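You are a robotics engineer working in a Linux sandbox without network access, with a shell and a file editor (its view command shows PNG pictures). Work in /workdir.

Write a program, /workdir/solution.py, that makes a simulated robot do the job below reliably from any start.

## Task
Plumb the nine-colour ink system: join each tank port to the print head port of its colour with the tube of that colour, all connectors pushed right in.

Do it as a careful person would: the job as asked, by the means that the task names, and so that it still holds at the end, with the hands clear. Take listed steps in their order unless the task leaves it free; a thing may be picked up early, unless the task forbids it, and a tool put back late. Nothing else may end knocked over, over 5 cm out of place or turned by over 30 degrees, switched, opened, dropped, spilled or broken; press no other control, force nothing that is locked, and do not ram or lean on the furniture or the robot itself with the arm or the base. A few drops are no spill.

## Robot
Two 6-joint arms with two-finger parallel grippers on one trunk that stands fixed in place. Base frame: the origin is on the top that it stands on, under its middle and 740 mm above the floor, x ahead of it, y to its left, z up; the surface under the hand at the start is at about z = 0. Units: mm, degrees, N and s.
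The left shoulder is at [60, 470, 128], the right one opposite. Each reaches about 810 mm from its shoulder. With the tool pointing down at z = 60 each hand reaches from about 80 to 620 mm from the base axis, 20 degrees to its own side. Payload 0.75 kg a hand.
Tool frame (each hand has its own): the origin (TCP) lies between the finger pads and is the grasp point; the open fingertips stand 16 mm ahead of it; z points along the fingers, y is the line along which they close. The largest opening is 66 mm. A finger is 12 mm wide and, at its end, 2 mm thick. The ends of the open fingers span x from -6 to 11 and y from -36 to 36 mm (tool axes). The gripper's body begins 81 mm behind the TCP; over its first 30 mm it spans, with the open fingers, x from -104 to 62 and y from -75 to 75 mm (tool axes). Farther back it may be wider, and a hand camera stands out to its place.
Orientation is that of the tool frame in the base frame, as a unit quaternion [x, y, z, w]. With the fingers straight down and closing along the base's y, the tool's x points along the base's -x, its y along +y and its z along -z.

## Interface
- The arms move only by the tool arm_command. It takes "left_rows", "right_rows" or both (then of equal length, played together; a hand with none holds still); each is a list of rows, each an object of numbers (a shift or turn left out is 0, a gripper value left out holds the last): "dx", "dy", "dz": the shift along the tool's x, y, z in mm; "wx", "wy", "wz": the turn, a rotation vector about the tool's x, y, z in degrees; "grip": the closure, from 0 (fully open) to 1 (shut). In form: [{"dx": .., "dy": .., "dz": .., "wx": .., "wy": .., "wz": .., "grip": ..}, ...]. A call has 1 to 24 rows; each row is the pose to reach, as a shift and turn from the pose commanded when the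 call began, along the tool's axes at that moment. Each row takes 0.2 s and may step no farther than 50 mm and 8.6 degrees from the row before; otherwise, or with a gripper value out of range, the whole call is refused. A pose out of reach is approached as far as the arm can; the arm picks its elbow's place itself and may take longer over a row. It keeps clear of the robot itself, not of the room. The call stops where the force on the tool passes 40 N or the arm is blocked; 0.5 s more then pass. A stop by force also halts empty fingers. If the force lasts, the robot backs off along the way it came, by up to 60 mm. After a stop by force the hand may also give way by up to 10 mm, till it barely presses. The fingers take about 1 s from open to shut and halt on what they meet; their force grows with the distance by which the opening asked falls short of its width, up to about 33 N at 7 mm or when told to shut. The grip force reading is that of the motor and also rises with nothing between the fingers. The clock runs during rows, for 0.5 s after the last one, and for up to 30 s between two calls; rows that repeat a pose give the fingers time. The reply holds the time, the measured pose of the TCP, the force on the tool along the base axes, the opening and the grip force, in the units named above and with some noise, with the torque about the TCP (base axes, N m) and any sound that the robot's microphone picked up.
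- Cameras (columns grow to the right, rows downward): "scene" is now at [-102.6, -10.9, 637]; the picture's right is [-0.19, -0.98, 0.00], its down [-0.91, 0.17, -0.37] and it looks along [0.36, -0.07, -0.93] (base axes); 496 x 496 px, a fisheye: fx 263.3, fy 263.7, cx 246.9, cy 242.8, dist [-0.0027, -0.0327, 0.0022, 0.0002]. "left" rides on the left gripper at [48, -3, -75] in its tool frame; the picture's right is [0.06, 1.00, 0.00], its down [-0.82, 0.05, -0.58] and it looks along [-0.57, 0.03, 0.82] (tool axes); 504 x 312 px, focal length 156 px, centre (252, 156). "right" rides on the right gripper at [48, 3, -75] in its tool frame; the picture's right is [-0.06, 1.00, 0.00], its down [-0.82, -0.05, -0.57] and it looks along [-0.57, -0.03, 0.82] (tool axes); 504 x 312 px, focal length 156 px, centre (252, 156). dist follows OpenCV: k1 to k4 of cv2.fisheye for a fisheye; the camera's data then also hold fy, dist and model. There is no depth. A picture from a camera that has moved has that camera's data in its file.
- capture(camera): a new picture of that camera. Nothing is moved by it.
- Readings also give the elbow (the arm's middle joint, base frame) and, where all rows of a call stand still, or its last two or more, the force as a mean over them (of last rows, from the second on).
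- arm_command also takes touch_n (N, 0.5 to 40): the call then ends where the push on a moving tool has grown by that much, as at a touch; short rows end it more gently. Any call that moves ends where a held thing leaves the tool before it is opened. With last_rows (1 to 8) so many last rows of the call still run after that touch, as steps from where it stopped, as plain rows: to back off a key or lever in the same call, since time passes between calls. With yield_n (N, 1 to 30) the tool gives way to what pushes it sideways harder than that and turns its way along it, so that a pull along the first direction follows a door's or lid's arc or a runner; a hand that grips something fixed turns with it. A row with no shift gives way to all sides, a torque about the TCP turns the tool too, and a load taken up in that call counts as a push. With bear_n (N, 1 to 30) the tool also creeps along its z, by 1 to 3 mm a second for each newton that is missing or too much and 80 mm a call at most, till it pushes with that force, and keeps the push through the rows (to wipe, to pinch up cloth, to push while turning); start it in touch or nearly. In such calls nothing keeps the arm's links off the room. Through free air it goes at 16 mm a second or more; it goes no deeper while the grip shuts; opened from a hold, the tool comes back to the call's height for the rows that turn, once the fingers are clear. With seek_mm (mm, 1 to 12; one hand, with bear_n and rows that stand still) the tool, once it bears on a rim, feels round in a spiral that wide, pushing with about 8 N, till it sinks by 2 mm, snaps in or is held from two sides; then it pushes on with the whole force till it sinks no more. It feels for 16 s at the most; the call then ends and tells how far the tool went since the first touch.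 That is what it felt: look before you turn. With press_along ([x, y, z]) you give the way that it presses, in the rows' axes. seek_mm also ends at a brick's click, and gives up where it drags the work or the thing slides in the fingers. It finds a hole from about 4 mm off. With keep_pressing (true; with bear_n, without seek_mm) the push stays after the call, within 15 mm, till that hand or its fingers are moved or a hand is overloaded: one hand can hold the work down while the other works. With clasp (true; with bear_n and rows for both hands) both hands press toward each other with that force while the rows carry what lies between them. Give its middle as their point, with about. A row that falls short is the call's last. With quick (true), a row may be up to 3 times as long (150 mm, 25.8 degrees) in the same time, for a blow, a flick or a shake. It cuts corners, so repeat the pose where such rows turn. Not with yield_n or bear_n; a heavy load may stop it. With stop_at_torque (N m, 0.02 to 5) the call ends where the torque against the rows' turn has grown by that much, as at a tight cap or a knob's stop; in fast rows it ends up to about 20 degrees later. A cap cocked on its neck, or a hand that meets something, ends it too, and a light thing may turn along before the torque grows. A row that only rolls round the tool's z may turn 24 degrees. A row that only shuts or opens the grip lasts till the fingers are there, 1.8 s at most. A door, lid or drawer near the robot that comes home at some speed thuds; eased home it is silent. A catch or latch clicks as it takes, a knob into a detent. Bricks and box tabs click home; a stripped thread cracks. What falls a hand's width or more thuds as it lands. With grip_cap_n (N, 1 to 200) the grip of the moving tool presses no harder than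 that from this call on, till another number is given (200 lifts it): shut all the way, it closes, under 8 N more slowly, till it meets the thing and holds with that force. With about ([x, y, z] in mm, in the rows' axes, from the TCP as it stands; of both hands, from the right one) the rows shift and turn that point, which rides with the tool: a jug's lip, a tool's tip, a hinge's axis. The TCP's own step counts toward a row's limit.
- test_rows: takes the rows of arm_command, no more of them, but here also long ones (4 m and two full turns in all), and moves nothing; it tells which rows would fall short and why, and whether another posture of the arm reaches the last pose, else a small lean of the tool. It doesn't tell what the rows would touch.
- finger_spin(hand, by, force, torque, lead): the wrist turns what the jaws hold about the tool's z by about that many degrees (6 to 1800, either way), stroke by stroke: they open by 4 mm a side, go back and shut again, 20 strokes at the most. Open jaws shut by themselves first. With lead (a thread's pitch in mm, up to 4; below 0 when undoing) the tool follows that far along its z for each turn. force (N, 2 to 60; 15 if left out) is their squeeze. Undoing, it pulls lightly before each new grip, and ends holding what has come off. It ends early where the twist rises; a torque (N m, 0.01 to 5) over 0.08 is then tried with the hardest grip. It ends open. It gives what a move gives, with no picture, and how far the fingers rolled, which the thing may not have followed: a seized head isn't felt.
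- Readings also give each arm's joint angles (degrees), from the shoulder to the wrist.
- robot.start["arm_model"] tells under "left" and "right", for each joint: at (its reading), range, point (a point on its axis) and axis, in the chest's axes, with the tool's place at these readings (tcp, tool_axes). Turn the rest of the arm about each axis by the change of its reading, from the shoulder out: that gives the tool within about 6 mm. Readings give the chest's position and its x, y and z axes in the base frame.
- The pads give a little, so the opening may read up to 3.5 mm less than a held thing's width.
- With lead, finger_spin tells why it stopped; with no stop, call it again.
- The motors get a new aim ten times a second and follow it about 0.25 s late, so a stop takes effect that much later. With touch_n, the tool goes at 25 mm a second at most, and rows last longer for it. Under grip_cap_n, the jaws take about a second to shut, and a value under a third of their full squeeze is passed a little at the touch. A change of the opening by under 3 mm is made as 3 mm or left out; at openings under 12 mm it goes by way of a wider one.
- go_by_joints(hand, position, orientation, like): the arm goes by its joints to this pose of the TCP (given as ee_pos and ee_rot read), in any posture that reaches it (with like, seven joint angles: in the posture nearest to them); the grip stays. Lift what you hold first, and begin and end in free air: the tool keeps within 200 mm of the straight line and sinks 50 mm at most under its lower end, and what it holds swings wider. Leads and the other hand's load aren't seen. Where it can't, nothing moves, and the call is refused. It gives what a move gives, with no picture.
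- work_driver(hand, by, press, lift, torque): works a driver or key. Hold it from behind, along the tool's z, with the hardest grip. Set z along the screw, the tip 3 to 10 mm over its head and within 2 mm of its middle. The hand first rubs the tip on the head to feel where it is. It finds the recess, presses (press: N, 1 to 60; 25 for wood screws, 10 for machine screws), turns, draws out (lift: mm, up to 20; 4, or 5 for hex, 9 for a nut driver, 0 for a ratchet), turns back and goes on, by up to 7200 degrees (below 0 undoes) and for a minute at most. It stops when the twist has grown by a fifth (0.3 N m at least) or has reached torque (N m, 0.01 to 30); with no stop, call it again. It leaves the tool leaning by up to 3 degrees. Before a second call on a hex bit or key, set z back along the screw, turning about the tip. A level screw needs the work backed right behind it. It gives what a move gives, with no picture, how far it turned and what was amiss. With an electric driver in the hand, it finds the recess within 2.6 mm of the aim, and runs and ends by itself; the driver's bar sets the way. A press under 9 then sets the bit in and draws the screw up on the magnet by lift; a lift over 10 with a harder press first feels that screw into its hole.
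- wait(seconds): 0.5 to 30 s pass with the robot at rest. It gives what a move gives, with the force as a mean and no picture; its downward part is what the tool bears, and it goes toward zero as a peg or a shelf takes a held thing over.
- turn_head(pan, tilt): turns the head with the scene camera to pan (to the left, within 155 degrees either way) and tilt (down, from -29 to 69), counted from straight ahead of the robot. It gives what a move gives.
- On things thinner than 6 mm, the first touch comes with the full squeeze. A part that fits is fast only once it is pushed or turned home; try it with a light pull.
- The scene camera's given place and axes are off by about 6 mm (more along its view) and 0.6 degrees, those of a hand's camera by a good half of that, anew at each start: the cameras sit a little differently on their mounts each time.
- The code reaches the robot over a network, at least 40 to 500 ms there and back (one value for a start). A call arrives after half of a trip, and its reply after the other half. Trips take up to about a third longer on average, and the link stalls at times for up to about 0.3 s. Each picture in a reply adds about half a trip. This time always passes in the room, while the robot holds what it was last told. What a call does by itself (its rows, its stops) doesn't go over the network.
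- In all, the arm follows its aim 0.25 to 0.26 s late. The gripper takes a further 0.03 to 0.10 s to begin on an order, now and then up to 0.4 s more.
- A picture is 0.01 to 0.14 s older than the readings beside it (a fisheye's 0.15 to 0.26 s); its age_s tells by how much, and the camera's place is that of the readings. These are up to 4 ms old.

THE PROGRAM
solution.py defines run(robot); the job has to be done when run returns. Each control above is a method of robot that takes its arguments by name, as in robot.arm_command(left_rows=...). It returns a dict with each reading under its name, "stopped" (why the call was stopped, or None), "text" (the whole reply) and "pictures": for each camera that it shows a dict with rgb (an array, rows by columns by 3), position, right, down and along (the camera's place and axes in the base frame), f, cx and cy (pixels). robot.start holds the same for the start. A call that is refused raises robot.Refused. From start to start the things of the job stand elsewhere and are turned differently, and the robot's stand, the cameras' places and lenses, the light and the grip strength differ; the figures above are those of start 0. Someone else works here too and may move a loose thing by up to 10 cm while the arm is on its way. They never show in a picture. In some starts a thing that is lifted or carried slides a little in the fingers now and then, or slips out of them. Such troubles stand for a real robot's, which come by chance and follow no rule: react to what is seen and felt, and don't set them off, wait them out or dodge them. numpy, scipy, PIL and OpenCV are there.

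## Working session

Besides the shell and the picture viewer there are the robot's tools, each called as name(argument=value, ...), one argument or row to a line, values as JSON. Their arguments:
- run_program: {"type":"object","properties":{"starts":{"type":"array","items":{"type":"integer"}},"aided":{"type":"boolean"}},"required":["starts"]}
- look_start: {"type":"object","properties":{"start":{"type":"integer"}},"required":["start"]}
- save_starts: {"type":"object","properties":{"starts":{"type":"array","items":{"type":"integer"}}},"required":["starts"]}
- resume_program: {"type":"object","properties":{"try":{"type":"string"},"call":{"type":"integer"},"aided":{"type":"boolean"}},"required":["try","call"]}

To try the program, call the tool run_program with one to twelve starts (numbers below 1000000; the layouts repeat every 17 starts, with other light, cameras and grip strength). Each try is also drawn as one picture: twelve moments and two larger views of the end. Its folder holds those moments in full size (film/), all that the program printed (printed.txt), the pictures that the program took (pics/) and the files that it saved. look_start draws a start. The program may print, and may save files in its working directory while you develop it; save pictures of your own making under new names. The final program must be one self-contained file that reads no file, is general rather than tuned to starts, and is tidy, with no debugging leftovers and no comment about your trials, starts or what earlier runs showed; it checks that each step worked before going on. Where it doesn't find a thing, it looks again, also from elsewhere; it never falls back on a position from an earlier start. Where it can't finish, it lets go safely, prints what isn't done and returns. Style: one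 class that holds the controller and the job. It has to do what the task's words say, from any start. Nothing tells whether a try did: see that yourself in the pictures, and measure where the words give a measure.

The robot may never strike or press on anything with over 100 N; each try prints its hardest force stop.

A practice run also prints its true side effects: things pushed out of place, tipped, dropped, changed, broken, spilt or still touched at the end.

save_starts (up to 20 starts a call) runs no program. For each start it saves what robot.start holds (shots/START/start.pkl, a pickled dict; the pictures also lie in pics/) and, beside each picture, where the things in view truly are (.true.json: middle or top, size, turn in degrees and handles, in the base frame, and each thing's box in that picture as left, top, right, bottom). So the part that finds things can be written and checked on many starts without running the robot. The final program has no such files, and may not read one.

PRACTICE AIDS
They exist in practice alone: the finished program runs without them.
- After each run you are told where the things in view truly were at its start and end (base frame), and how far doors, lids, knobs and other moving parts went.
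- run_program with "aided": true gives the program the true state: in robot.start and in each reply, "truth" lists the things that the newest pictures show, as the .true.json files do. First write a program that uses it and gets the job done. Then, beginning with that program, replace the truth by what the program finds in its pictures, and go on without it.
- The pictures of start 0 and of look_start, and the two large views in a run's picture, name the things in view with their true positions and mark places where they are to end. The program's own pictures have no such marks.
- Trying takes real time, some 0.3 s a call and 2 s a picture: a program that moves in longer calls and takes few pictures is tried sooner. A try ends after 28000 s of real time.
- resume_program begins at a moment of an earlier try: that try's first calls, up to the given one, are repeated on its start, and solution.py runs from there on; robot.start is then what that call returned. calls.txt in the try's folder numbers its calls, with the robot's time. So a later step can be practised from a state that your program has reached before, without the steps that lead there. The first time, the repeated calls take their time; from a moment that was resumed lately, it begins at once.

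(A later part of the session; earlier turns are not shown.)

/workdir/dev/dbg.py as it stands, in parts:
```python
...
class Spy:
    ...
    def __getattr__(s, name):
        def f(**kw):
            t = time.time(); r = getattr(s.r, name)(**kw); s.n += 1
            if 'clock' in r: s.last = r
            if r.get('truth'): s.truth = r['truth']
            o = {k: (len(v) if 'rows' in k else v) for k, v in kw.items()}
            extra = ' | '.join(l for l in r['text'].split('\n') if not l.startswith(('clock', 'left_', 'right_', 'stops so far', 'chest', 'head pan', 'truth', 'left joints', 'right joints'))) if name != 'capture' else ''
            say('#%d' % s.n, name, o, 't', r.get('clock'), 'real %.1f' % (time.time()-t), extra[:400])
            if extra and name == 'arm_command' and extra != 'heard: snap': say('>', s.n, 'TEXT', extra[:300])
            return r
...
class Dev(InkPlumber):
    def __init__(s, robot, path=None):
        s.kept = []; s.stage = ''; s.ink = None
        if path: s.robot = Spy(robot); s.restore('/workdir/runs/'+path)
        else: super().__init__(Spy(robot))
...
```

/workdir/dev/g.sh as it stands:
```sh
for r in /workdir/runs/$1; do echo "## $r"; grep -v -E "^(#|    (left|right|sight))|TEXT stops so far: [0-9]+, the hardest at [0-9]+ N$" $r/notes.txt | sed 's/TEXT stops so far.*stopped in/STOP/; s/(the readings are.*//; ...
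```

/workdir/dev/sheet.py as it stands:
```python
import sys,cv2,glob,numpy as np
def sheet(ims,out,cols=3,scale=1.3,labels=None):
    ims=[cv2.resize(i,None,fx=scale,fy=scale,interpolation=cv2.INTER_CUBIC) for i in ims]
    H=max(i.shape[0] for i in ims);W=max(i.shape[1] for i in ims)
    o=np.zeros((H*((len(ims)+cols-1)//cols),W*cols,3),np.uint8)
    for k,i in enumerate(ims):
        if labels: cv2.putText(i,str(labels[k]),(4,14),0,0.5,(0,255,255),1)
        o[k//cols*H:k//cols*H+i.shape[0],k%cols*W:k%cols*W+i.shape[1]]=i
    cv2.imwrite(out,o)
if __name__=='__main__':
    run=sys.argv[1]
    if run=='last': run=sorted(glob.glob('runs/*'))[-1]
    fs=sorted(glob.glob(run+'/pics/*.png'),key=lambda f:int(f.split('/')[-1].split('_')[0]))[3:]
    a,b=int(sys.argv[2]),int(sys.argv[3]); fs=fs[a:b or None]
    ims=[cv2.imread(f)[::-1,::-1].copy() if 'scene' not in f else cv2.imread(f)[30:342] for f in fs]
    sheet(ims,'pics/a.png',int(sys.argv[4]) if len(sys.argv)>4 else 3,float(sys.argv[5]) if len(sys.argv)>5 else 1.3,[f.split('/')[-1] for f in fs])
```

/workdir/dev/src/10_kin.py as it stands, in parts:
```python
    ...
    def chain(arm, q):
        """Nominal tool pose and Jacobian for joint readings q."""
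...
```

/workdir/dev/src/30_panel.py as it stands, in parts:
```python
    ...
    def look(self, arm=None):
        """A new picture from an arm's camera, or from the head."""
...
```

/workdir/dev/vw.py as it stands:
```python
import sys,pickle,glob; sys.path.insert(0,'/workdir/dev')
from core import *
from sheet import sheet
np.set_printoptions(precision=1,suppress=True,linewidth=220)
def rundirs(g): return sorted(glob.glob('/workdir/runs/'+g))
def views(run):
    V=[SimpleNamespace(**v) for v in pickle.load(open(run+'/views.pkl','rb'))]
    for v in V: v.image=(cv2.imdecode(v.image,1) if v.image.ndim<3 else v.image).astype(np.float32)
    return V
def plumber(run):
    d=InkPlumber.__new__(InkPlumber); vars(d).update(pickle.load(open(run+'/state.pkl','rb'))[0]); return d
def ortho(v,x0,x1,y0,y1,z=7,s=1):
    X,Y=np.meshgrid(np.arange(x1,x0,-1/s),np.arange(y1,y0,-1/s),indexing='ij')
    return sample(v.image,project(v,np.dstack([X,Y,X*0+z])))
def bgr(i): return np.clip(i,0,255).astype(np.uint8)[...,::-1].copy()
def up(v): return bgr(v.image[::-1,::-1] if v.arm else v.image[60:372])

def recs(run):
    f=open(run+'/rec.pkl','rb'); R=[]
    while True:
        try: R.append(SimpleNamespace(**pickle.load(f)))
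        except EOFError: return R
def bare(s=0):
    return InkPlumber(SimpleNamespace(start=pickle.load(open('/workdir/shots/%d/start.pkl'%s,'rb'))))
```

run_program(
  starts=[0,1,2,3,4,7],
)

```text
start 0: the program ran to its end; ended at 980 s after 583 calls; force stops 1, the hardest at 40 N; side effects: none; picture: runs/020_start0/film.png
truly, at the start (base frame, mm): yellow ink tube middle [183.0, 65.0, 3.0]; yellow tube connector middle [150.0, 356.0, 6.0], turned 6.0 degrees; yellow tube connector middle [215.0, -226.0, 6.0], turned 6.0 degrees; blue ink tube middle [237.0, 171.0, 3.0]; blue tube connector middle [241.0, 464.0, 6.0], turned -1.0 degrees; blue tube connector middle [233.0, -122.0, 6.0], turned -1.0 degrees; orange ink tube middle [278.0, 75.0, 3.0]; orange tube connector middle [276.0, 368.0, 6.0], turned 0.0 degrees; orange tube connector middle [279.0, -218.0, 6.0], turned 0.0 degrees; black ink tube middle [310.0, 134.0, 3.0]; black tube connector middle [366.0, 418.0, 6.0], turned -22.0 degrees; black tube connector middle [300.0, -158.0, 6.0], turned 0.0 degrees; pink ink tube middle [306.0, 186.0, 3.0]; pink tube connector middle [283.0, 478.0, 6.0], turned 5.0 degrees; pink tube connector middle [318.0, -107.0, 6.0], turned 2.0 degrees; green ink tube middle [357.0, 117.0, 3.0]
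truly, at the end (base frame, mm): yellow ink tube middle [353.0, 73.0, 17.0]; yellow tube connector middle [488.0, 219.0, 40.0], turned -88.0 degrees; blue ink tube middle [370.0, 146.0, 13.0]; orange ink tube middle [378.0, 14.0, 21.0]; orange tube connector middle [488.0, 181.0, 40.0], turned -90.0 degrees; orange tube connector middle [488.0, -200.0, 40.0], turned 91.0 degrees; black ink tube middle [336.0, 162.0, 9.0]; pink ink tube middle [383.0, 53.0, 19.0]; pink tube connector middle [488.0, 257.0, 40.0], turned -84.0 degrees; green ink tube middle [370.0, 25.0, 15.0]; grey ink tube middle [380.0, 202.0, 14.0]; red ink tube middle [384.0, 104.0, 14.0]; teal ink tube middle [377.0, 146.0, 19.0]; black encoder sensor middle [300.0, -335.0, 11.0], turned -90.0 degrees; pink tube comb middle [230.0, -335.0, 10.0], turned -90.0 degrees; purple post cap middle [300.0, -395.0, 8.0], turned -90.0 degrees
Traceback (most recent call last):
  File "solution.py", line 1043, in guarded
    try: f(d)
         ~^^^
  File "solution.py", line 963, in do_job
    self.connect(arm, ink)
    ~~~~~~~~~~~~^^^^^^^^^^
  File "solution.py", line 1032, in connect
    r = super().connect(arm, ink, *a, **k); s.save(); return r
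  File "solution.py", line 956, in connect
    self.travel(arm, (np.array([280, 100 + 330 * arm.side, 200]), posture(0, 0)))
    ~~~~~~~~~~~^^^^^^^^^^^^^^^^^^^^^^^^^^^^^^^^^^^^^^^^^^^^^^^^^^^^^^^^^^^^^^^^^^
  File "solution.py", line 276, in travel
    if self.move(arm, *poses, pose, *further, grip=grip)['stopped']:
       ~~~~~~~~~^^^^^^^^^^^^^^^^^^^^^^^^^^^^^^^^^^^^^^^^
  File "solution.py", line 1000, in move
    r = super().move(arm, *poses, **kw)
  File "solution.py", line 249, in move
    raise Setback('a pose is out of reach')
<run_path>.Setback: a pose is out of reach

start 1: the program ran to its end; ended at 805 s after 572 calls; force stops 1, the hardest at 46 N; side effects: none; picture: runs/020_start1/film.png
truly, at the start (base frame, mm): yellow ink tube middle [159.0, 156.0, 3.0]; yellow tube connector middle [203.0, 446.0, 6.0], turned -9.0 degrees; yellow tube connector middle [115.0, -134.0, 6.0], turned -9.0 degrees; blue ink tube middle [240.0, 132.0, 3.0]; blue tube connector middle [240.0, 425.0, 6.0], turned 0.0 degrees; blue tube connector middle [240.0, -161.0, 6.0], turned 0.0 degrees; orange ink tube middle [313.0, 2.0, 3.0]; orange tube connector middle [267.0, 291.0, 6.0], turned 5.0 degrees; orange tube connector middle [354.0, -287.0, 6.0], turned 9.0 degrees; black ink tube middle [297.0, 185.0, 3.0]; black tube connector middle [304.0, 478.0, 6.0], turned -2.0 degrees; black tube connector middle [287.0, -108.0, 6.0], turned -2.0 degrees; pink ink tube middle [343.0, 212.0, 3.0]; pink tube connector middle [353.0, 504.0, 6.0], turned -2.0 degrees; pink tube connector middle [333.0, -81.0, 7.0], turned -2.0 degrees; green ink tube middle [360.0, 132.0, 3.0]
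truly, at the end (base frame, mm): yellow ink tube middle [353.0, 65.0, 17.0]; yellow tube connector middle [488.0, 219.0, 40.0], turned -87.0 degrees; blue ink tube middle [380.0, 159.0, 22.0]; blue tube connector middle [488.0, 371.0, 40.0], turned -88.0 degrees; orange ink tube middle [370.0, -6.0, 18.0]; orange tube connector middle [488.0, 181.0, 40.0], turned -89.0 degrees; orange tube connector middle [487.0, -200.0, 40.0], turned 91.0 degrees; black ink tube middle [388.0, 225.0, 21.0]; pink ink tube middle [405.0, 47.0, 17.0]; pink tube connector middle [486.0, 307.0, 7.0], turned 161.0 degrees; green ink tube middle [355.0, 21.0, 13.0]; green tube connector middle [487.0, 143.0, 40.0], turned -86.0 degrees; grey ink tube middle [378.0, 201.0, 14.0]; grey tube connector middle [488.0, 409.0, 40.0], turned -90.0 degrees; grey tube connector middle [488.0, 40.0, 40.0], turned 95.0 degrees; red ink tube middle [383.0, 106.0, 10.0]

start 2: the program ran to its end; ended at 658 s after 481 calls; force stops 1, the hardest at 40 N; side effects: none; picture: runs/020_start2/film.png
truly, at the start (base frame, mm): yellow ink tube middle [158.0, 102.0, 3.0]; yellow tube connector middle [207.0, 391.0, 6.0], turned -10.0 degrees; yellow tube connector middle [110.0, -187.0, 6.0], turned -9.0 degrees; blue ink tube middle [223.0, 199.0, 3.0]; blue tube connector middle [255.0, 478.0, 6.0], turned -18.0 degrees; blue tube connector middle [279.0, -82.0, 6.0], turned 12.0 degrees; orange ink tube middle [250.0, 75.0, 3.0]; orange tube connector middle [277.0, 365.0, 6.0], turned 3.0 degrees; orange tube connector middle [236.0, -215.0, 6.0], turned 1.0 degrees; black ink tube middle [267.0, 206.0, 4.0]; black tube connector middle [217.0, 493.0, 7.0], turned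 -1.0 degrees; black tube connector middle [298.0, -82.0, 6.0], turned -4.0 degrees; pink ink tube middle [350.0, 187.0, 3.0]; pink tube connector middle [360.0, 480.0, 6.0], turned -2.0 degrees; pink tube connector middle [340.0, -106.0, 6.0], turned -2.0 degrees; green ink tube middle [326.0, 106.0, 3.0]
truly, at the end (base frame, mm): yellow ink tube middle [158.0, 102.0, 3.0]; yellow tube connector middle [110.0, -187.0, 6.0], turned -9.0 degrees; blue ink tube middle [378.0, 163.0, 23.0]; orange ink tube middle [283.0, 53.0, 7.0]; orange tube connector middle [282.0, 329.0, 6.0], turned 15.0 degrees; orange tube connector middle [234.0, -225.0, 6.0], turned 5.0 degrees; black ink tube middle [291.0, 206.0, 12.0]; black tube connector middle [212.0, 474.0, 7.0], turned 3.0 degrees; pink ink tube middle [355.0, 127.0, 11.0]; green ink tube middle [352.0, 5.0, 15.0]; grey ink tube middle [366.0, 196.0, 9.0]; red ink tube middle [381.0, 105.0, 15.0]; teal ink tube middle [371.0, 143.0, 14.0]; black encoder sensor middle [300.0, -335.0, 11.0], turned -90.0 degrees; purple post cap middle [300.0, -395.0, 8.0], turned -90.0 degrees; pink tube comb middle [230.0, -335.0, 10.0], turned -90.0 degrees
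Traceback (most recent call last):
  File "solution.py", line 1043, in guarded
    try: f(d)
         ~^^^
  File "solution.py", line 963, in do_job
    self.connect(arm, ink)
    ~~~~~~~~~~~~^^^^^^^^^^
  File "solution.py", line 1032, in connect
    r = super().connect(arm, ink, *a, **k); s.save(); return r
  File "solution.py", line 950, in connect
    self.fetch(arm, ink)
    ~~~~~~~~~~^^^^^^^^^^
  File "solution.py", line 746, in fetch
    connector, grasp = self.hover(arm, ink)
                       ~~~~~~~~~~^^^^^^^^^^
  File "solution.py", line 689, in hover
    connector = self.find_connector(view, self.classify(view), ink, connector.place, 30)
                                          ~~~~~~~~~~~~~^^^^^^
  File "solution.py", line 531, in classify
    seen = seen[seen.mean(1) > .5 * np.percentile(seen.mean(1), 80)]
                                    ~~~~~~~~~~~~~^^^^^^^^^^^^^^^^^^
IndexError: index -1 is out of bounds for axis 0 with size 0

start 3: the program ran to its end; ended at 902 s after 536 calls; force stops 0; side effects: none; picture: runs/020_start3/film.png
truly, at the start (base frame, mm): yellow ink tube middle [181.0, 188.0, 3.0]; yellow tube connector middle [197.0, 481.0, 6.0], turned -3.0 degrees; yellow tube connector middle [166.0, -104.0, 6.0], turned -3.0 degrees; blue ink tube middle [245.0, 197.0, 3.0]; blue tube connector middle [263.0, 490.0, 6.0], turned -4.0 degrees; blue tube connector middle [230.0, -95.0, 7.0], turned -4.0 degrees; orange ink tube middle [250.0, 92.0, 3.0]; orange tube connector middle [298.0, 379.0, 7.0], turned -27.0 degrees; orange tube connector middle [232.0, -200.0, 6.0], turned -3.0 degrees; black ink tube middle [284.0, 144.0, 3.0]; black tube connector middle [274.0, 437.0, 6.0], turned 2.0 degrees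; black tube connector middle [295.0, -149.0, 6.0], turned 2.0 degrees; pink ink tube middle [322.0, 151.0, 3.0]; pink tube connector middle [314.0, 444.0, 6.0], turned 1.0 degrees; pink tube connector middle [329.0, -142.0, 6.0], turned 1.0 degrees; green ink tube middle [360.0, 132.0, 3.0]
truly, at the end (base frame, mm): yellow ink tube middle [353.0, 65.0, 19.0]; yellow tube connector middle [487.0, 219.0, 40.0], turned -87.0 degrees; blue ink tube middle [381.0, 161.0, 22.0]; blue tube connector middle [488.0, 371.0, 40.0], turned -89.0 degrees; orange ink tube middle [394.0, 27.0, 25.0]; orange tube connector middle [488.0, 181.0, 40.0], turned -90.0 degrees; orange tube connector middle [488.0, -200.0, 40.0], turned 90.0 degrees; black ink tube middle [393.0, 214.0, 24.0]; black tube connector middle [488.0, 447.0, 40.0], turned -88.0 degrees; pink ink tube middle [384.0, 44.0, 19.0]; pink tube connector middle [488.0, 257.0, 40.0], turned -89.0 degrees; green ink tube middle [356.0, 18.0, 14.0]; green tube connector middle [488.0, 143.0, 40.0], turned -89.0 degrees; grey ink tube middle [380.0, 206.0, 13.0]; grey tube connector middle [488.0, 409.0, 40.0], turned -88.0 degrees; grey tube connector middle [488.0, 40.0, 40.0], turned 84.0 degrees

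start 4: the program ran to its end; ended at 1269 s after 873 calls; force stops 8, the hardest at 45 N; side effects: none; picture: runs/020_start4/film.png
truly, at the start (base frame, mm): yellow ink tube middle [236.0, 188.0, 3.0]; yellow tube connector middle [286.0, 476.0, 6.0], turned -9.0 degrees; yellow tube connector middle [172.0, -97.0, 6.0], turned -14.0 degrees; blue ink tube middle [236.0, 116.0, 3.0]; blue tube connector middle [207.0, 405.0, 6.0], turned 8.0 degrees; blue tube connector middle [231.0, -175.0, 6.0], turned 0.0 degrees; orange ink tube middle [268.0, 109.0, 4.0]; orange tube connector middle [268.0, 402.0, 10.0], turned 3.0 degrees; orange tube connector middle [270.0, -183.0, 7.0], turned 0.0 degrees; black ink tube middle [272.0, 180.0, 3.0]; black tube connector middle [240.0, 471.0, 6.0], turned 4.0 degrees; black tube connector middle [295.0, -111.0, 6.0], turned 1.0 degrees; pink ink tube middle [330.0, 108.0, 3.0]; pink tube connector middle [330.0, 401.0, 6.0], turned 0.0 degrees; pink tube connector middle [330.0, -185.0, 6.0], turned 0.0 degrees; green ink tube middle [355.0, 170.0, 3.0]
truly, at the end (base frame, mm): yellow ink tube middle [386.0, 56.0, 20.0]; yellow tube connector middle [486.0, 219.0, 40.0], turned -89.0 degrees; blue ink tube middle [381.0, 163.0, 23.0]; blue tube connector middle [488.0, 371.0, 40.0], turned -89.0 degrees; orange ink tube middle [378.0, -5.0, 15.0]; orange tube connector middle [456.0, 224.0, 7.0], turned 27.0 degrees; orange tube connector middle [487.0, -200.0, 40.0], turned -92.0 degrees; black ink tube middle [388.0, 228.0, 20.0]; black tube connector middle [488.0, 447.0, 40.0], turned -89.0 degrees; pink ink tube middle [399.0, 42.0, 20.0]; pink tube connector middle [484.0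, 257.0, 39.0], turned -75.0 degrees; green ink tube middle [358.0, 14.0, 13.0]; green tube connector middle [488.0, 143.0, 40.0], turned -90.0 degrees; grey ink tube middle [377.0, 201.0, 14.0]; grey tube connector middle [488.0, 409.0, 40.0], turned -89.0 degrees; red ink tube middle [381.0, 106.0, 14.0]

start 7: the program ran to its end; ended at 810 s after 564 calls; force stops 0; side effects: none; picture: runs/020_start7/film.png
truly, at the start (base frame, mm): yellow ink tube middle [260.0, 81.0, 3.0]; yellow tube connector middle [215.0, 371.0, 7.0], turned -172.0 degrees; yellow tube connector middle [316.0, -206.0, 7.0], turned 10.0 degrees; blue ink tube middle [188.0, 205.0, 3.0]; blue tube connector middle [214.0, 496.0, 7.0], turned -1.0 degrees; blue tube connector middle [157.0, -87.0, 6.0], turned -6.0 degrees; orange ink tube middle [228.0, 262.0, 3.0]; orange tube connector middle [279.0, 550.0, 6.0], turned -8.0 degrees; orange tube connector middle [175.0, -27.0, 6.0], turned -10.0 degrees; black ink tube middle [265.0, 202.0, 4.0]; black tube connector middle [197.0, 480.0, 7.0], turned 22.0 degrees; black tube connector middle [252.0, -86.0, 7.0], turned -26.0 degrees; pink ink tube middle [321.0, 167.0, 3.0]; pink tube connector middle [316.0, 460.0, 6.0], turned 1.0 degrees; pink tube connector middle [327.0, -126.0, 6.0], turned 1.0 degrees; green ink tube middle [406.0, 93.0, 3.0]
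truly, at the end (base frame, mm): yellow ink tube middle [371.0, 115.0, 18.0]; yellow tube connector middle [488.0, 269.0, 40.0], turned 83.0 degrees; blue ink tube middle [300.0, 189.0, 12.0]; blue tube connector middle [209.0, 459.0, 7.0], turned 7.0 degrees; orange ink tube middle [390.0, 78.0, 26.0]; orange tube connector middle [488.0, 231.0, 40.0], turned -89.0 degrees; black ink tube middle [396.0, 254.0, 29.0]; pink ink tube middle [385.0, 103.0, 18.0]; green ink tube middle [387.0, 93.0, 13.0]; green tube connector middle [488.0, 193.0, 40.0], turned -93.0 degrees; grey ink tube middle [384.0, 250.0, 16.0]; grey tube connector middle [487.0, 89.0, 40.0], turned -86.0 degrees; red ink tube middle [383.0, 154.0, 15.0]; teal ink tube middle [378.0, 204.0, 15.0]; black encoder sensor middle [300.0, -285.0, 11.0], turned -90.0 degrees; pink tube comb middle [230.0, -285.0, 10.0], turned -90.0 degrees
```

```bash
cd /workdir && cat > dev/s.py <<'E'
import sys,re,glob
# s.py glob [all] : one line per connection
allc=len(sys.argv)>2 and sys.argv[2]=='all'
for r in sorted(glob.glob('/workdir/runs/'+sys.argv[1]),key=lambda r:(r.split('_start')[0],int(r.split('start')[1]))):
    L=[l.strip()[2:] for l in open(r+'/notes.txt') if l.startswith('> ')]
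    C=[];cur=None
    for l in L:
        n,l=l.split(' ',1); l=re.sub(r'\s+',' ',l).replace('[ ','[').replace(' ]',']')
        if l.startswith('====='): w=l.split(); cur=dict(name=w[1][0].upper()+' '+w[2],n=n,ev=[],bad=False,ok=False,taps=0); C.append(cur); continue
        if cur is None:
            if not l.startswith('TEXT stops'): print('   pre',n,l[:100])
            continue
        ev=cur['ev']; w=l.split()
        if l.startswith('found'):
            if w[1]=='30': ev.append('@%s(%s)'%(n,' '.join(w[2:])))
            elif w[2]=='None' or float(w[2])<.6: ev.append('look(%s)'%' '.join(w[2:]))
        elif l.startswith('grasp'):
            g='g'+l[6:].replace(', 22]',']').replace(' ','').replace('.0','')
            if ev and ev[-1].startswith('@'): ev.append(g)
        elif l.startswith('closed'): ev.append('t%s'%w[w.index('table')+1]+('' if 11.3<float(w[-2])<12.8 else ' w'+w[-2]))
        elif l.startswith('held'):
            v=re.findall(r'-?[\d.]+',l); ev.append('h(%s %s %s)'%(v[0],v[2],v[3]))
        elif l.startswith('hole'):
            if float(w[-1])<.25: ev.append('nohole')
        elif l.startswith('tap'): cur['taps']+=1; ev.append('tap'+re.findall(r'-?[\d.]+',l)[0])
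        elif l.startswith('push'):
            v=re.findall(r'-?[\d.]+',l)
            if l.endswith('True'): ev.append('SNAP%s:%s'%(v[0],v[1])); cur['ok']=True; cur['snap']=(float(v[0]),float(v[1]))
            elif v[0] in('11','27','32'): ev.append('p%s:%s'%(v[0],v[1]))
        elif l.startswith('SETBACK'): ev.append('!%s %s!'%(n,l[8:])); cur['bad']=True
        elif l.startswith('TEXT'):
            t=re.sub(r'stops so far: \d+, the hardest at \d+ N ?\|? ?','',l[5:]).replace('heard: snap','').strip(' |')
            if t: ev.append('<%s %s>'%(n,t[:70])); cur['bad']=True
        elif l.startswith(('before','lean')): pass
        else: ev.append('%s:%s'%(n,l[:60])); cur['bad']=True
    good=[c for c in C if c['ok'] and not c['bad'] and c['taps']==1]
    done={c['name'] for c in C if c['ok']}
    print('##',r.split('/')[-1],'done',len(done),'clean',len(good),'snap depth',' '.join('%s%.1f'%(c['name'][0],c['snap'][1]) for c in good) if allc else '')
    for c in C:
        if c not in good or (len(sys.argv)>2 and sys.argv[2]=='full'): print(c['n'],c['name'],' '.join(c['ev']))
E
python3 dev/s.py '020*' all
```

```text
## 020_start0 done 16 clean 14 snap depth L11.6 R10.8 R11.6 L11.7 L11.4 R9.8 R9.0 L12.2 L11.1 R9.7 L12.1 R10.5 R10.7 L12.2
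255 R black @259(0.66 303 -137 108) !259 a pose is out of reach! @265(1.13 306 -159 -89) t0.4 h(-0.1 -0. 0.1) tap0.5 p11:4.9 SNAP19:10.7
287 L black @292(0.73 256 547 0) t-0.5 w0.0 !298 the fingers missed its connector! @305(0.49 247 546 0) <308 left hand out of reach, approached as far as the arm can: row 1 (row 1> <309 left hand out of reach, approached as far as the arm can: row 1 (row 1> t15.9 w0.0 !311 the fingers missed its connector! @320(0.61 236 547 0) <323 left hand out of reach, approached as far as the arm can: row 1 (row 1> <324 left hand out of reach, approached as far as the arm can: row 1 (row 1> t21.8 w0.0 !326 the fingers missed its connector!
431 L blue @435(1.36 241 463 88) <438 left hand out of reach, approached as far as the arm can: row 1 (row 1> t3.6 h(-4.3 -0.2 -6.8) <450 stopped in row 3 (left hand): the held thing left the tool; the comman> tap3.3 p11:9. <456 stopped in row 2 (left hand): the force on the tool passed its limit a> p27:13.2 460:regrip [7.9 1. -0.8] 0.0 !460 its connector fell out of the port! @468(0.75 315 260 -125) t-0.4 w3.0 !474 the fingers missed its connector! @480(0.85 307 241 59) !480 a pose is out of reach!
533 R yellow @537(1.39 218 -224 -86) t0.8 547:sight failed h(-0.2 -0.1 -0.7) tap1.2 p11:6.6 SNAP15:10.9
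558 L black <561 left hand out of reach, approached as far as the arm can: row 24 (row > <562 left hand out of reach, approached as far as the arm can: row 1 (row 1> @563(0.64 163 510 -45) g[0,-6] !563 a pose is out of reach! <570 left hand out of reach, approached as far as the arm can: row 23 (row > <571 left hand out of reach, approached as far as the arm can: row 1 (row 1> @572(0.63 124 550 133) <573 left hand out of reach, approached as far as the arm can: row 3 (row 3> <574 left hand out of reach, approached as far as the arm can: row 1 (row 1> <575 left hand out of reach, approached as far as the arm can: row 1 (row 1> t85.5 w0.0 !577 the fingers missed its connector! <580 left hand out of reach, approached as far as the arm can: row 2 (row 2> !581 a pose is out of reach!
## 020_start1 done 17 clean 15 snap depth L10.7 R10.9 R10.9 L11.8 L12.0 R9.9 R9.0 L12.6 R9.2 R9.5 L12.0 R10.6 L11.4 L11.9 L12.3
255 L pink look(0.08 143 334 148) !259 its connector lies out of reach! @265(0.93 500 172 -84) !265 its connector lies out of reach! !269 its connector lies out of reach!
397 R blue @401(1.29 245 -158 -91) t0.7 411:sight failed h(-1.1 0.1 -0.) tap0.5 p11:4. SNAP19:10.5
448 L yellow @452(1.31 211 449 80) <453 left hand out of reach, approached as far as the arm can: row 1 (row 1> <454 left hand out of reach, approached as far as the arm can: row 1 (row 1> <455 left hand out of reach, approached as far as the arm can: row 1 (row 1> t39.2 w0.0 !457 the fingers missed its connector! <464 left hand out of reach, approached as far as the arm can: row 13 (row > @465(1.31 211 448 81) <466 left hand out of reach, approached as far as the arm can: row 1 (row 1> <467 left hand out of reach, approached as far as the arm can: row 1 (row 1> <468 left hand out of reach, approached as far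 as the arm can: row 1 (row 1> t44.6 w0.0 !470 the fingers missed its connector! @478(1.34 211 448 80) <479 left hand out of reach, approached as far as the arm can: row 1 (row 1> <480 left hand out of reach, approached as far as the arm can: row 1 (row 1> <481 left hand out of reach, approached as far as the arm can: row 1 (row 1> t40.2 w0.0 !483 the fingers missed its connector!
488 R yellow @492(1.37 119 -131 -98) g[0,-6] t0.4 503:sight failed h(-0.5 0.1 -0.5) tap-0.3 p11:4.3 SNAP19:9.
515 L pink @519(1.18 485 312 67) g[0,-24] <523 stopped in row 3 (left hand): the force on the tool passed its limit a> t21.7 w0.0 !525 the fingers missed its connector! @533(1.06 482 306 66) g[0,-18] <535 heard: pop> t5.3 w0.0 !539 the fingers missed its connector! !543 its connector lies out of reach!
## 020_start2 done 11 clean 10 snap depth L10.9 R10.4 R10.1 L14.0 L11.7 L11.6 R10.3 L12.2 L11.2 R9.9
176 R grey @180(1.47 362 -114 -91) t7.6 h(3. 0.5 1.) tap2. p11:4.9 p27:9.7 203:regrip [5.9 -1.9 0.3] 0.0 !203 its connector fell out of the port! @209(0.80 302 -88 -91) t2.8 h(-3.9 -0.2 -4.) tap-1.6 p11:1.4 p27:3.3 h(-3.8 -0.2 -3.6) tap-1.7 p11:1.4 <242 stopped in row 3 (right hand): the force on the tool passed its limit > p27:3.8 246:regrip [4.2 0.2 -3.3] 12.1 p11:5.2 SNAP17:9.4
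280 R pink @284(0.77 344 42 -61) g[0,18] t2.6 w3.1 !290 the fingers missed its connector! @296(0.75 382 -13 -48) t3.8 w5.0 !301 the fingers missed its connector! @307(0.74 372 3 -47) g[0,6] t4.0 w3.1 !314 the fingers missed its connector!
419 L black @423(1.38 210 474 90) <426 left hand out of reach, approached as far as the arm can: row 1 (row 1> t9.5 w0.0 !428 the fingers missed its connector! @436(1.49 210 473 92) <439 left hand out of reach, approached as far as the arm can: row 1 (row 1> t9.0 w0.0 !441 the fingers missed its connector! @449(1.47 213 473 91) <452 left hand out of reach, approached as far as the arm can: row 1 (row 1> t7.7 w0.0 !454 the fingers missed its connector!
459 R black look(0.59 327 102 -43) look(0.54 310 -339 -29) look(None) look(0.59 310 110 144) look(0.56 330 99 -42) look(0.08 199 -58 -1) look(0.19 306 -333 93) look(0.46 309 -343 -3) look(0.59 301 -337 155)
## 020_start3 done 18 clean 18 snap depth L11.3 R10.7 R11.4 L11.2 L11.0 R10.7 R11.2 L11.2 L10.9 R10.5 R10.7 L10.5 L10.6 R11.7 L10.4 R9.7 R11.4 L10.1
447 L yellow <450 left hand out of reach, approached as far as the arm can: row 14 (row > @451(1.44 201 480 87) <452 left hand out of reach, approached as far as the arm can: row 1 (row 1> <453 left hand out of reach, approached as far as the arm can: row 1 (row 1> <454 left hand out of reach, approached as far as the arm can: row 1 (row 1> t46.5 w0.0 !456 the fingers missed its connector! <463 left hand out of reach, approached as far as the arm can: row 14 (row > @464(1.46 201 480 87) <465 left hand out of reach, approached as far as the arm can: row 1 (row 1> <466 left hand out of reach, approached as far as the arm can: row 1 (row 1> <467 left hand out of reach, approached as far as the arm can: row 1 (row 1> t46.8 w0.0 !469 the fingers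 missed its connector! <476 left hand out of reach, approached as far as the arm can: row 14 (row > @477(1.44 201 480 86) <478 left hand out of reach, approached as far as the arm can: row 1 (row 1> <479 left hand out of reach, approached as far as the arm can: row 1 (row 1> <480 left hand out of reach, approached as far as the arm can: row 1 (row 1> t47.7 w0.0 !482 the fingers missed its connector!
## 020_start4 done 17 clean 12 snap depth L11.4 R10.5 R10.7 L11.2 R10.3 R10.9 L11.7 R11.0 R9.8 L12.1 L12.3 L13.0
124 L red @128(1.46 403 413 89) t15.5 w0.0 !133 the fingers missed its connector! @139(1.45 406 411 90) t7.9 h(4.5 0.7 0.9) tap1.5 p11:6.5 SNAP19:13.5
240 L green @244(1.35 345 368 84) t5.7 h(4. 0.5 0.8) tap2.6 p11:2.9 p27:4.3 269:regrip [4.8 2.5 -1.] 0.0 !269 its connector fell out of the port! look(0.59 343 214 42) @277(1.38 455 260 21) g[0,-12] t2.2 h(8.7 0. -0.6) nohole tap1.8 p11:8.1 p27:11.5 303:regrip [5.9 0.1 0.5] 0.0 !303 its connector fell out of the port! @309(1.41 466 158 -30) g[0,18] t2.4 h(6.9 0.4 0.8) tap2.2 p11:7. p27:9.5 333:regrip [5.1 -0.9 0.1] 0.0 !333 its connector fell out of the port!
388 L orange @392(1.29 266 407 91) t3.1 h(1. 5.4 6.) nohole tap2. p11:4.3 p27:6. 415:regrip [5.1 -2.3 0.7] 0.0 !415 its connector fell out of the port! look(0.15 356 230 45) look(0.18 230 224 146) look(0.10 346 221 -122) look(0.38 50 597 141) @429(0.73 326 172 -156) t5.1 w3.4 !435 the fingers missed its connector! @441(1.29 477 186 -4) g[-24,24] t3.6 h(0.3 -0. -2.3) tap2.2 p11:3.6 p27:18.3 465:regrip [6.3 -1.2 1.1] 0.0 !465 its connector fell out of the port!
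494 R black @498(1.23 294 -109 -90) t0.9 508:sight failed h(-0.8 -0. -0.7) tap0.6 p11:5.4 SNAP19:10.9
547 R yellow @551(1.41 171 -95 -104) g[8,0] t1.8 561:sight failed h(0.6 0. -1.2) tap0.6 p11:4.9 SNAP19:11.1
573 L yellow @577(1.33 274 404 89) t3.1 h(1.5 4.1 -0.4) tap1.6 p11:1.6 h(2. 3.8 -0.5) tap1.9 p11:6.4 SNAP19:13.1
608 R blue @612(1.31 231 -174 -90) t1.2 622:sight failed h(0.5 0.1 0.3) tap1. p11:5.3 SNAP19:10.5
688 L orange @692(0.84 423 247 53) g[0,-12] t2.6 h(6.4 0.3 -1.5) nohole tap2.5 p11:6.4 p27:7. 717:regrip [6.5 0.4 0.1] 0.0 !717 its connector fell out of the port! @723(0.97 451 219 50) g[0,-12] t2.3 h(-3.1 -0.1 -1.1) nohole <737 stopped in row 3 (left hand): the force on the tool passed its limit a> tap-11.3 p11:-10.3 h(-1.6 0.1 0.8) nohole tap0.7 p11:2.3 p27:7.6 757:regrip [1.6 2.8 -5.9] 17.4 p11:3.6 p27:14.4 <762 stopped in row 2 (left hand): the force on the tool passed its limit a> p32:14.1 h(2.3 0.1 -1.) tap1.4 p11:16.6 <775 stopped in row 4 (left hand): the force on the tool passed its limit a> p27:16.4 779:regrip [4.8 2.7 -1.8] 12.4 p11:11.8 <783 stopped in row 3 (left hand): the force on the tool passed its limit a> p27:14.2 p32:15. h(-4.2 -0.2 -1.6) nohole tap1.3 p11:11.3 p27:11.6 802:regrip [6.3 -0.9 0.4] 11.8 p11:8.1 p27:11.6 <807 stopped in row 3 (left hand): the force on the tool passed its limit a> p32:11. h(-3.8 -0.2 -2.1) tap0.8 p11:8.5 p27:11. 824:regrip [5.9 -0.1 -0.9] 11.8 p11:12. <828 stopped in row 4 (left hand): the force on the tool passed its limit a> p27:14.5 <829 stopped in row 3 (left hand): the force on the tool passed its limit a> p32:14.6 h(-5.2 -0.1 -0.7) nohole tap1. p11:10.2 p27:10.2 847:regrip [5.3 -0.7 1.8] 12.1 p11:9.1 p27:9.7 <852 stopped in row 2 (left hand): the force on the tool passed its limit a> p32:9.5 !854 its pin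 does not go into the port! @863(1.12 455 230 105) g[-16,-24] t6.8 w0.0 !869 the fingers missed its connector!
## 020_start7 done 17 clean 17 snap depth L11.7 R11.3 R9.8 L11.3 R9.3 L11.1 L11.4 R12.0 L10.4 R9.6 L11.2 R11.9 L12.2 R10.8 R10.8 L11.8 R11.4
483 L blue @487(1.29 200 460 97) <488 left hand out of reach, approached as far as the arm can: row 2 (row 2> <489 left hand out of reach, approached as far as the arm can: row 1 (row 1> <490 left hand out of reach, approached as far as the arm can: row 1 (row 1> t35.4 w0.0 !492 the fingers missed its connector! @500(1.30 200 460 97) <501 left hand out of reach, approached as far as the arm can: row 2 (row 2> <502 left hand out of reach, approached as far as the arm can: row 1 (row 1> <503 left hand out of reach, approached as far as the arm can: row 1 (row 1> t32.4 w0.0 !505 the fingers missed its connector! @513(1.33 200 460 97) <515 left hand out of reach, approached as far as the arm can: row 1 (row 1> <516 left hand out of reach, approached as far as the arm can: row 1 (row 1> t30.0 w0.0 !518 the fingers missed its connector!
523 L blue @527(1.31 199 461 94) <528 left hand out of reach, approached as far as the arm can: row 2 (row 2> <529 left hand out of reach, approached as far as the arm can: row 1 (row 1> <530 left hand out of reach, approached as far as the arm can: row 1 (row 1> t32.4 w0.0 !532 the fingers missed its connector! @540(1.31 200 461 94) <541 left hand out of reach, approached as far as the arm can: row 2 (row 2> <542 left hand out of reach, approached as far as the arm can: row 1 (row 1> <543 left hand out of reach, approached as far as the arm can: row 1 (row 1> t34.1 w0.0 !545 the fingers missed its connector! @553(1.27 200 460 97) <554 left hand out of reach, approached as far as the arm can: row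 2 (row 2> <555 left hand out of reach, approached as far as the arm can: row 1 (row 1> <556 left hand out of reach, approached as far as the arm can: row 1 (row 1> t32.4 w0.0 !558 the fingers missed its connector!
```

```bash
cd /workdir && grep -h -E "^#(45[0-4]) " runs/020_start3/notes.txt | cut -c1-700; sed -n '/^#450/,/^#455/p' runs/020_start3/notes.txt | grep "^    left" | cut -c1-150; python3 dev/s.py '020_start3' full | tail -2; cat > dev/t12.py <<'E'
from vw import *
for run in rundirs('020*'):
  R=recs(run); d=plumber(run)
  import re
  bad=[int(m) for m in re.findall(r'> (\d+) TEXT[^\n]*out of reach',open(run+'/notes.txt').read())]
  for r in R:
    if r.n in bad and r.n+1 not in bad: print(run[-6:],r.n,r.arm,np.degrees(r.q),np.degrees(r.aim),d.chain(d.left,r.q)[0],d.chain(d.left,r.aim)[0])
print(np.degrees(d.left.limits))
E
cd dev && python3 t12.py
```

```text
#450 arm_command {'left_rows': 16} t 762.0 real 3.3 left hand out of reach, approached as far as the arm can: row 14 (row 14: the arm would meet the robot's body; short by 8.0 mm and 0.0 degrees)
#451 capture {'camera': 'left'} t None real 0.8 
#452 arm_command {'left_rows': 4} t 763.7 real 1.2 left hand out of reach, approached as far as the arm can: row 1 (row 1: the arm would meet the robot's body; short by 8.0 mm and 0.0 degrees)
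#453 arm_command {'left_rows': 3} t 764.7 real 1.0 left hand out of reach, approached as far as the arm can: row 1 (row 1: the arm would meet the robot's body; short by 17.0 mm and 0.0 degrees)
#454 arm_command {'left_rows': 3} t 765.8 real 0.8 left hand out of reach, approached as far as the arm can: row 1 (row 1: the arm would meet the robot's body; short by 11.0 mm and 0.0 degrees)
    left at [202.7 474.4  67.3] err [0.9 0.1 9. ] [-0.3 -0.1 -0.3] F [ 1.6 -0.3  3.4] w 23.9 way [ 1  1  1 -1 -1  1] trim [0. 0. 0.]
    left at [201.9 473.9  65.2] err [ 1.1  0.4 25.6] [-0.   0.1 -0.3] F [0.  0.1 2.9] w 23.9 way [ 1  1  1 -1 -1  1] trim [0. 0. 0.]
    left at [201.7 473.9  65. ] err [ 0.9  0.4 38.4] [-0.   0.1 -0.3] F [0.3 0.5 2.2] w 23.9 way [ 1  1  1 -1 -1  1] trim [-1.1 -0.4 -4. ]
    left at [201.6 474.   64.7] err [ 0.8  0.5 49.7] [-0.   0.1 -0.3] F [-0.2  0.6  3.5] w 23.9 way [ 1  1  1 -1 -1  1] trim [-1.6 -0.7 -4. ]
487 R yellow @491(1.42 168 -105 -93) t1.9 h(-0.8 -0.1 -1.) tap1.2 p11:5.8 SNAP15:11.4
511 L yellow @515(1.41 202 379 100) t-1.3 h(-1.8 -0. -0.9) tap1.2 p11:5.4 SNAP15:10.1
start0 309 left [-36.3 -29.2 160.7  24.1  33.4 -60.7] [-36.7 -22.9 163.1  31.6  25.8 -69.4] [238.9 545.3  34.4] [238.6 545.9  11.5]
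start0 324 left [-39.5 -33.2 161.5  23.4  36.9 -61.7] [-40.2 -25.4 164.7  31.7  27.6 -72. ] [228.1 546.6  40.3] [226.5 546.7  11.5]
start0 438 left [ 27.1 -10.9 149.8 -24.6  53.7 127. ] [ 26.7  -9.5 150.6 -25.7  51.5 128.1] [238.7 454.   22.3] [238.6 456.3  14.7]
start0 562 left [-19.3 -25.4 142.4 -10.1  82.6 143.4] [-22.2 -19.2 147.9  -9.7  71.8 154.6] [168.1 544.8 102.6] [162.2 545.9  58.3]
start0 571 left [-19.7 -30.8 145.4 -10.7  84.5 138.2] [-24.2 -22.5 150.5 -10.   72.4 153.6] [147.9 540.6 105.5] [145.7 544.8  58.3]
start0 575 left [-16.7 -34.7 147.6 -12.7  83.2 129.3] [-11.6 -25.8 165.1 -22.7  55.4 132.4] [144.2 540.9 104.3] [123.8 547.8  11.7]
start0 580 left [-37.6 -23.5  97.4  -1.8 125.4 136.9] [-34.2 -27.  106.4  -3.4 119.  134.8] [181.1 569.9 321.4] [177.3 562.  288.1]
start1 455 left [ 37.3 -22.4 151.6 -20.6  65.3 131.4] [ 36.1 -14.4 156.6 -24.6  53.  136.6] [202.6 441.8  54.2] [201.1 449.2  12.6]
start1 464 left [ 37.3 -24.  151.  -20.4  67.1 130.5] [ 37.5 -22.6 151.7 -20.9  65.3 131.3] [202.7 441.8  61.5] [202.8 441.9  54.4]
start1 468 left [ 37.7 -23.7 151.3 -20.5  66.7 130.9] [ 36.5 -13.8 156.  -24.3  53.2 137.3] [201.9 441.8  59.5] [202.3 446.7  12.6]
start1 481 left [ 37.8 -22.7 151.6 -20.8  65.5 131. ] [ 36.1 -14.2 156.4 -24.6  53.  136.7] [202.7 440.9  55.2] [202.  448.6  12.6]
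start2 426 left [ 27.5 -17.2 154.9 -26.5  54.9 130.6] [ 27.5 -14.5 155.8 -27.9  51.8 132.2] [217.1 470.6  27. ] [217.6 470.6  16.4]
start2 439 left [ 27.7 -16.3 154.4 -26.1  55.1 132.5] [ 27.5 -14.7 155.3 -26.9  52.9 133.5] [218.  468.8  26.4] [216.2 470.1  18.3]
start2 452 left [ 27.2 -16.1 154.4 -26.5  54.3 131.5] [ 27.2 -13.6 155.  -27.5  52.  133.1] [220.1 469.2  25.2] [220.1 469.5  16.1]
start3 450 left [ 27.  -29.4 152.9 -22.8  68.1 121.6] [ 27.5 -27.5 154.1 -23.5  65.9 123.5] [201.8 478.4  69.7] [201.1 478.5  60.2]
start3 454 left [ 27.4 -28.8 153.2 -22.9  67.8 122.5] [ 28.4 -17.1 159.  -27.   52.2 131.7] [200.8 478.   67.2] [198.7 476.6  13.2]
start3 463 left [ 27.8 -29.5 153.1 -23.1  67.8 121.5] [ 27.8 -27.8 154.3 -23.7  65.7 122.7] [202.1 477.   69. ] [201.2 478.2  60.2]
start3 467 left [ 27.6 -29.1 153.3 -23.   67.7 121.5] [ 27.8 -17.  158.9 -27.1  52.1 131.6] [201.2 477.9  67.5] [199.6 477.6  13.2]
start3 476 left [ 27.5 -29.1 152.8 -22.8  68.4 122.3] [ 27.6 -27.6 154.1 -23.5  65.9 123.4] [201.7 477.5  69.9] [201.  478.4  60.2]
start3 480 left [ 27.4 -28.9 153.  -22.8  68.1 122.2] [ 28.2 -17.4 159.2 -27.2  52.1 131.4] [201.2 477.8  68.4] [198.1 477.6  13.2]
start7 490 left [ 31.  -21.7 151.9 -18.8  61.9 142.9] [ 31.5 -12.6 154.5 -21.4  51.2 148.3] [207.5 447.7  47.2] [210.1 444.6   9.9]
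start7 503 left [ 31.1 -20.8 151.9 -18.9  61.1 144.1] [ 30.8 -13.2 155.  -21.4  51.2 148.3] [208.6 446.3  44.2] [207.9 448.    9.9]
start7 516 left [ 30.5 -20.1 152.  -19.1  60.5 144.1] [ 31.6 -13.1 154.9 -21.2  51.4 148.8] [209.2 448.1  41.8] [207.5 445.4   9.9]
start7 530 left [ 31.5 -21.9 152.7 -19.7  60.6 141.8] [ 32.5 -14.1 155.9 -22.1  50.9 147. ] [208.  448.1  44.3] [205.5 446.3   9.9]
start7 543 left [ 32.  -22.  152.4 -19.5  61.4 141.9] [ 31.5 -14.  155.7 -22.4  50.7 146.5] [207.  447.   45.9] [207.6 448.5   9.9]
start7 556 left [ 31.3 -20.6 151.8 -19.   61.2 144. ] [ 30.8 -13.1 154.9 -21.6  51.1 148.1] [208.5 446.3  44.2] [208.9 447.9   9.9]
[[-175. -104.   13. -175. -105. -175.]
 [ 175.   70.  178.  175.  126.  175.]]
```

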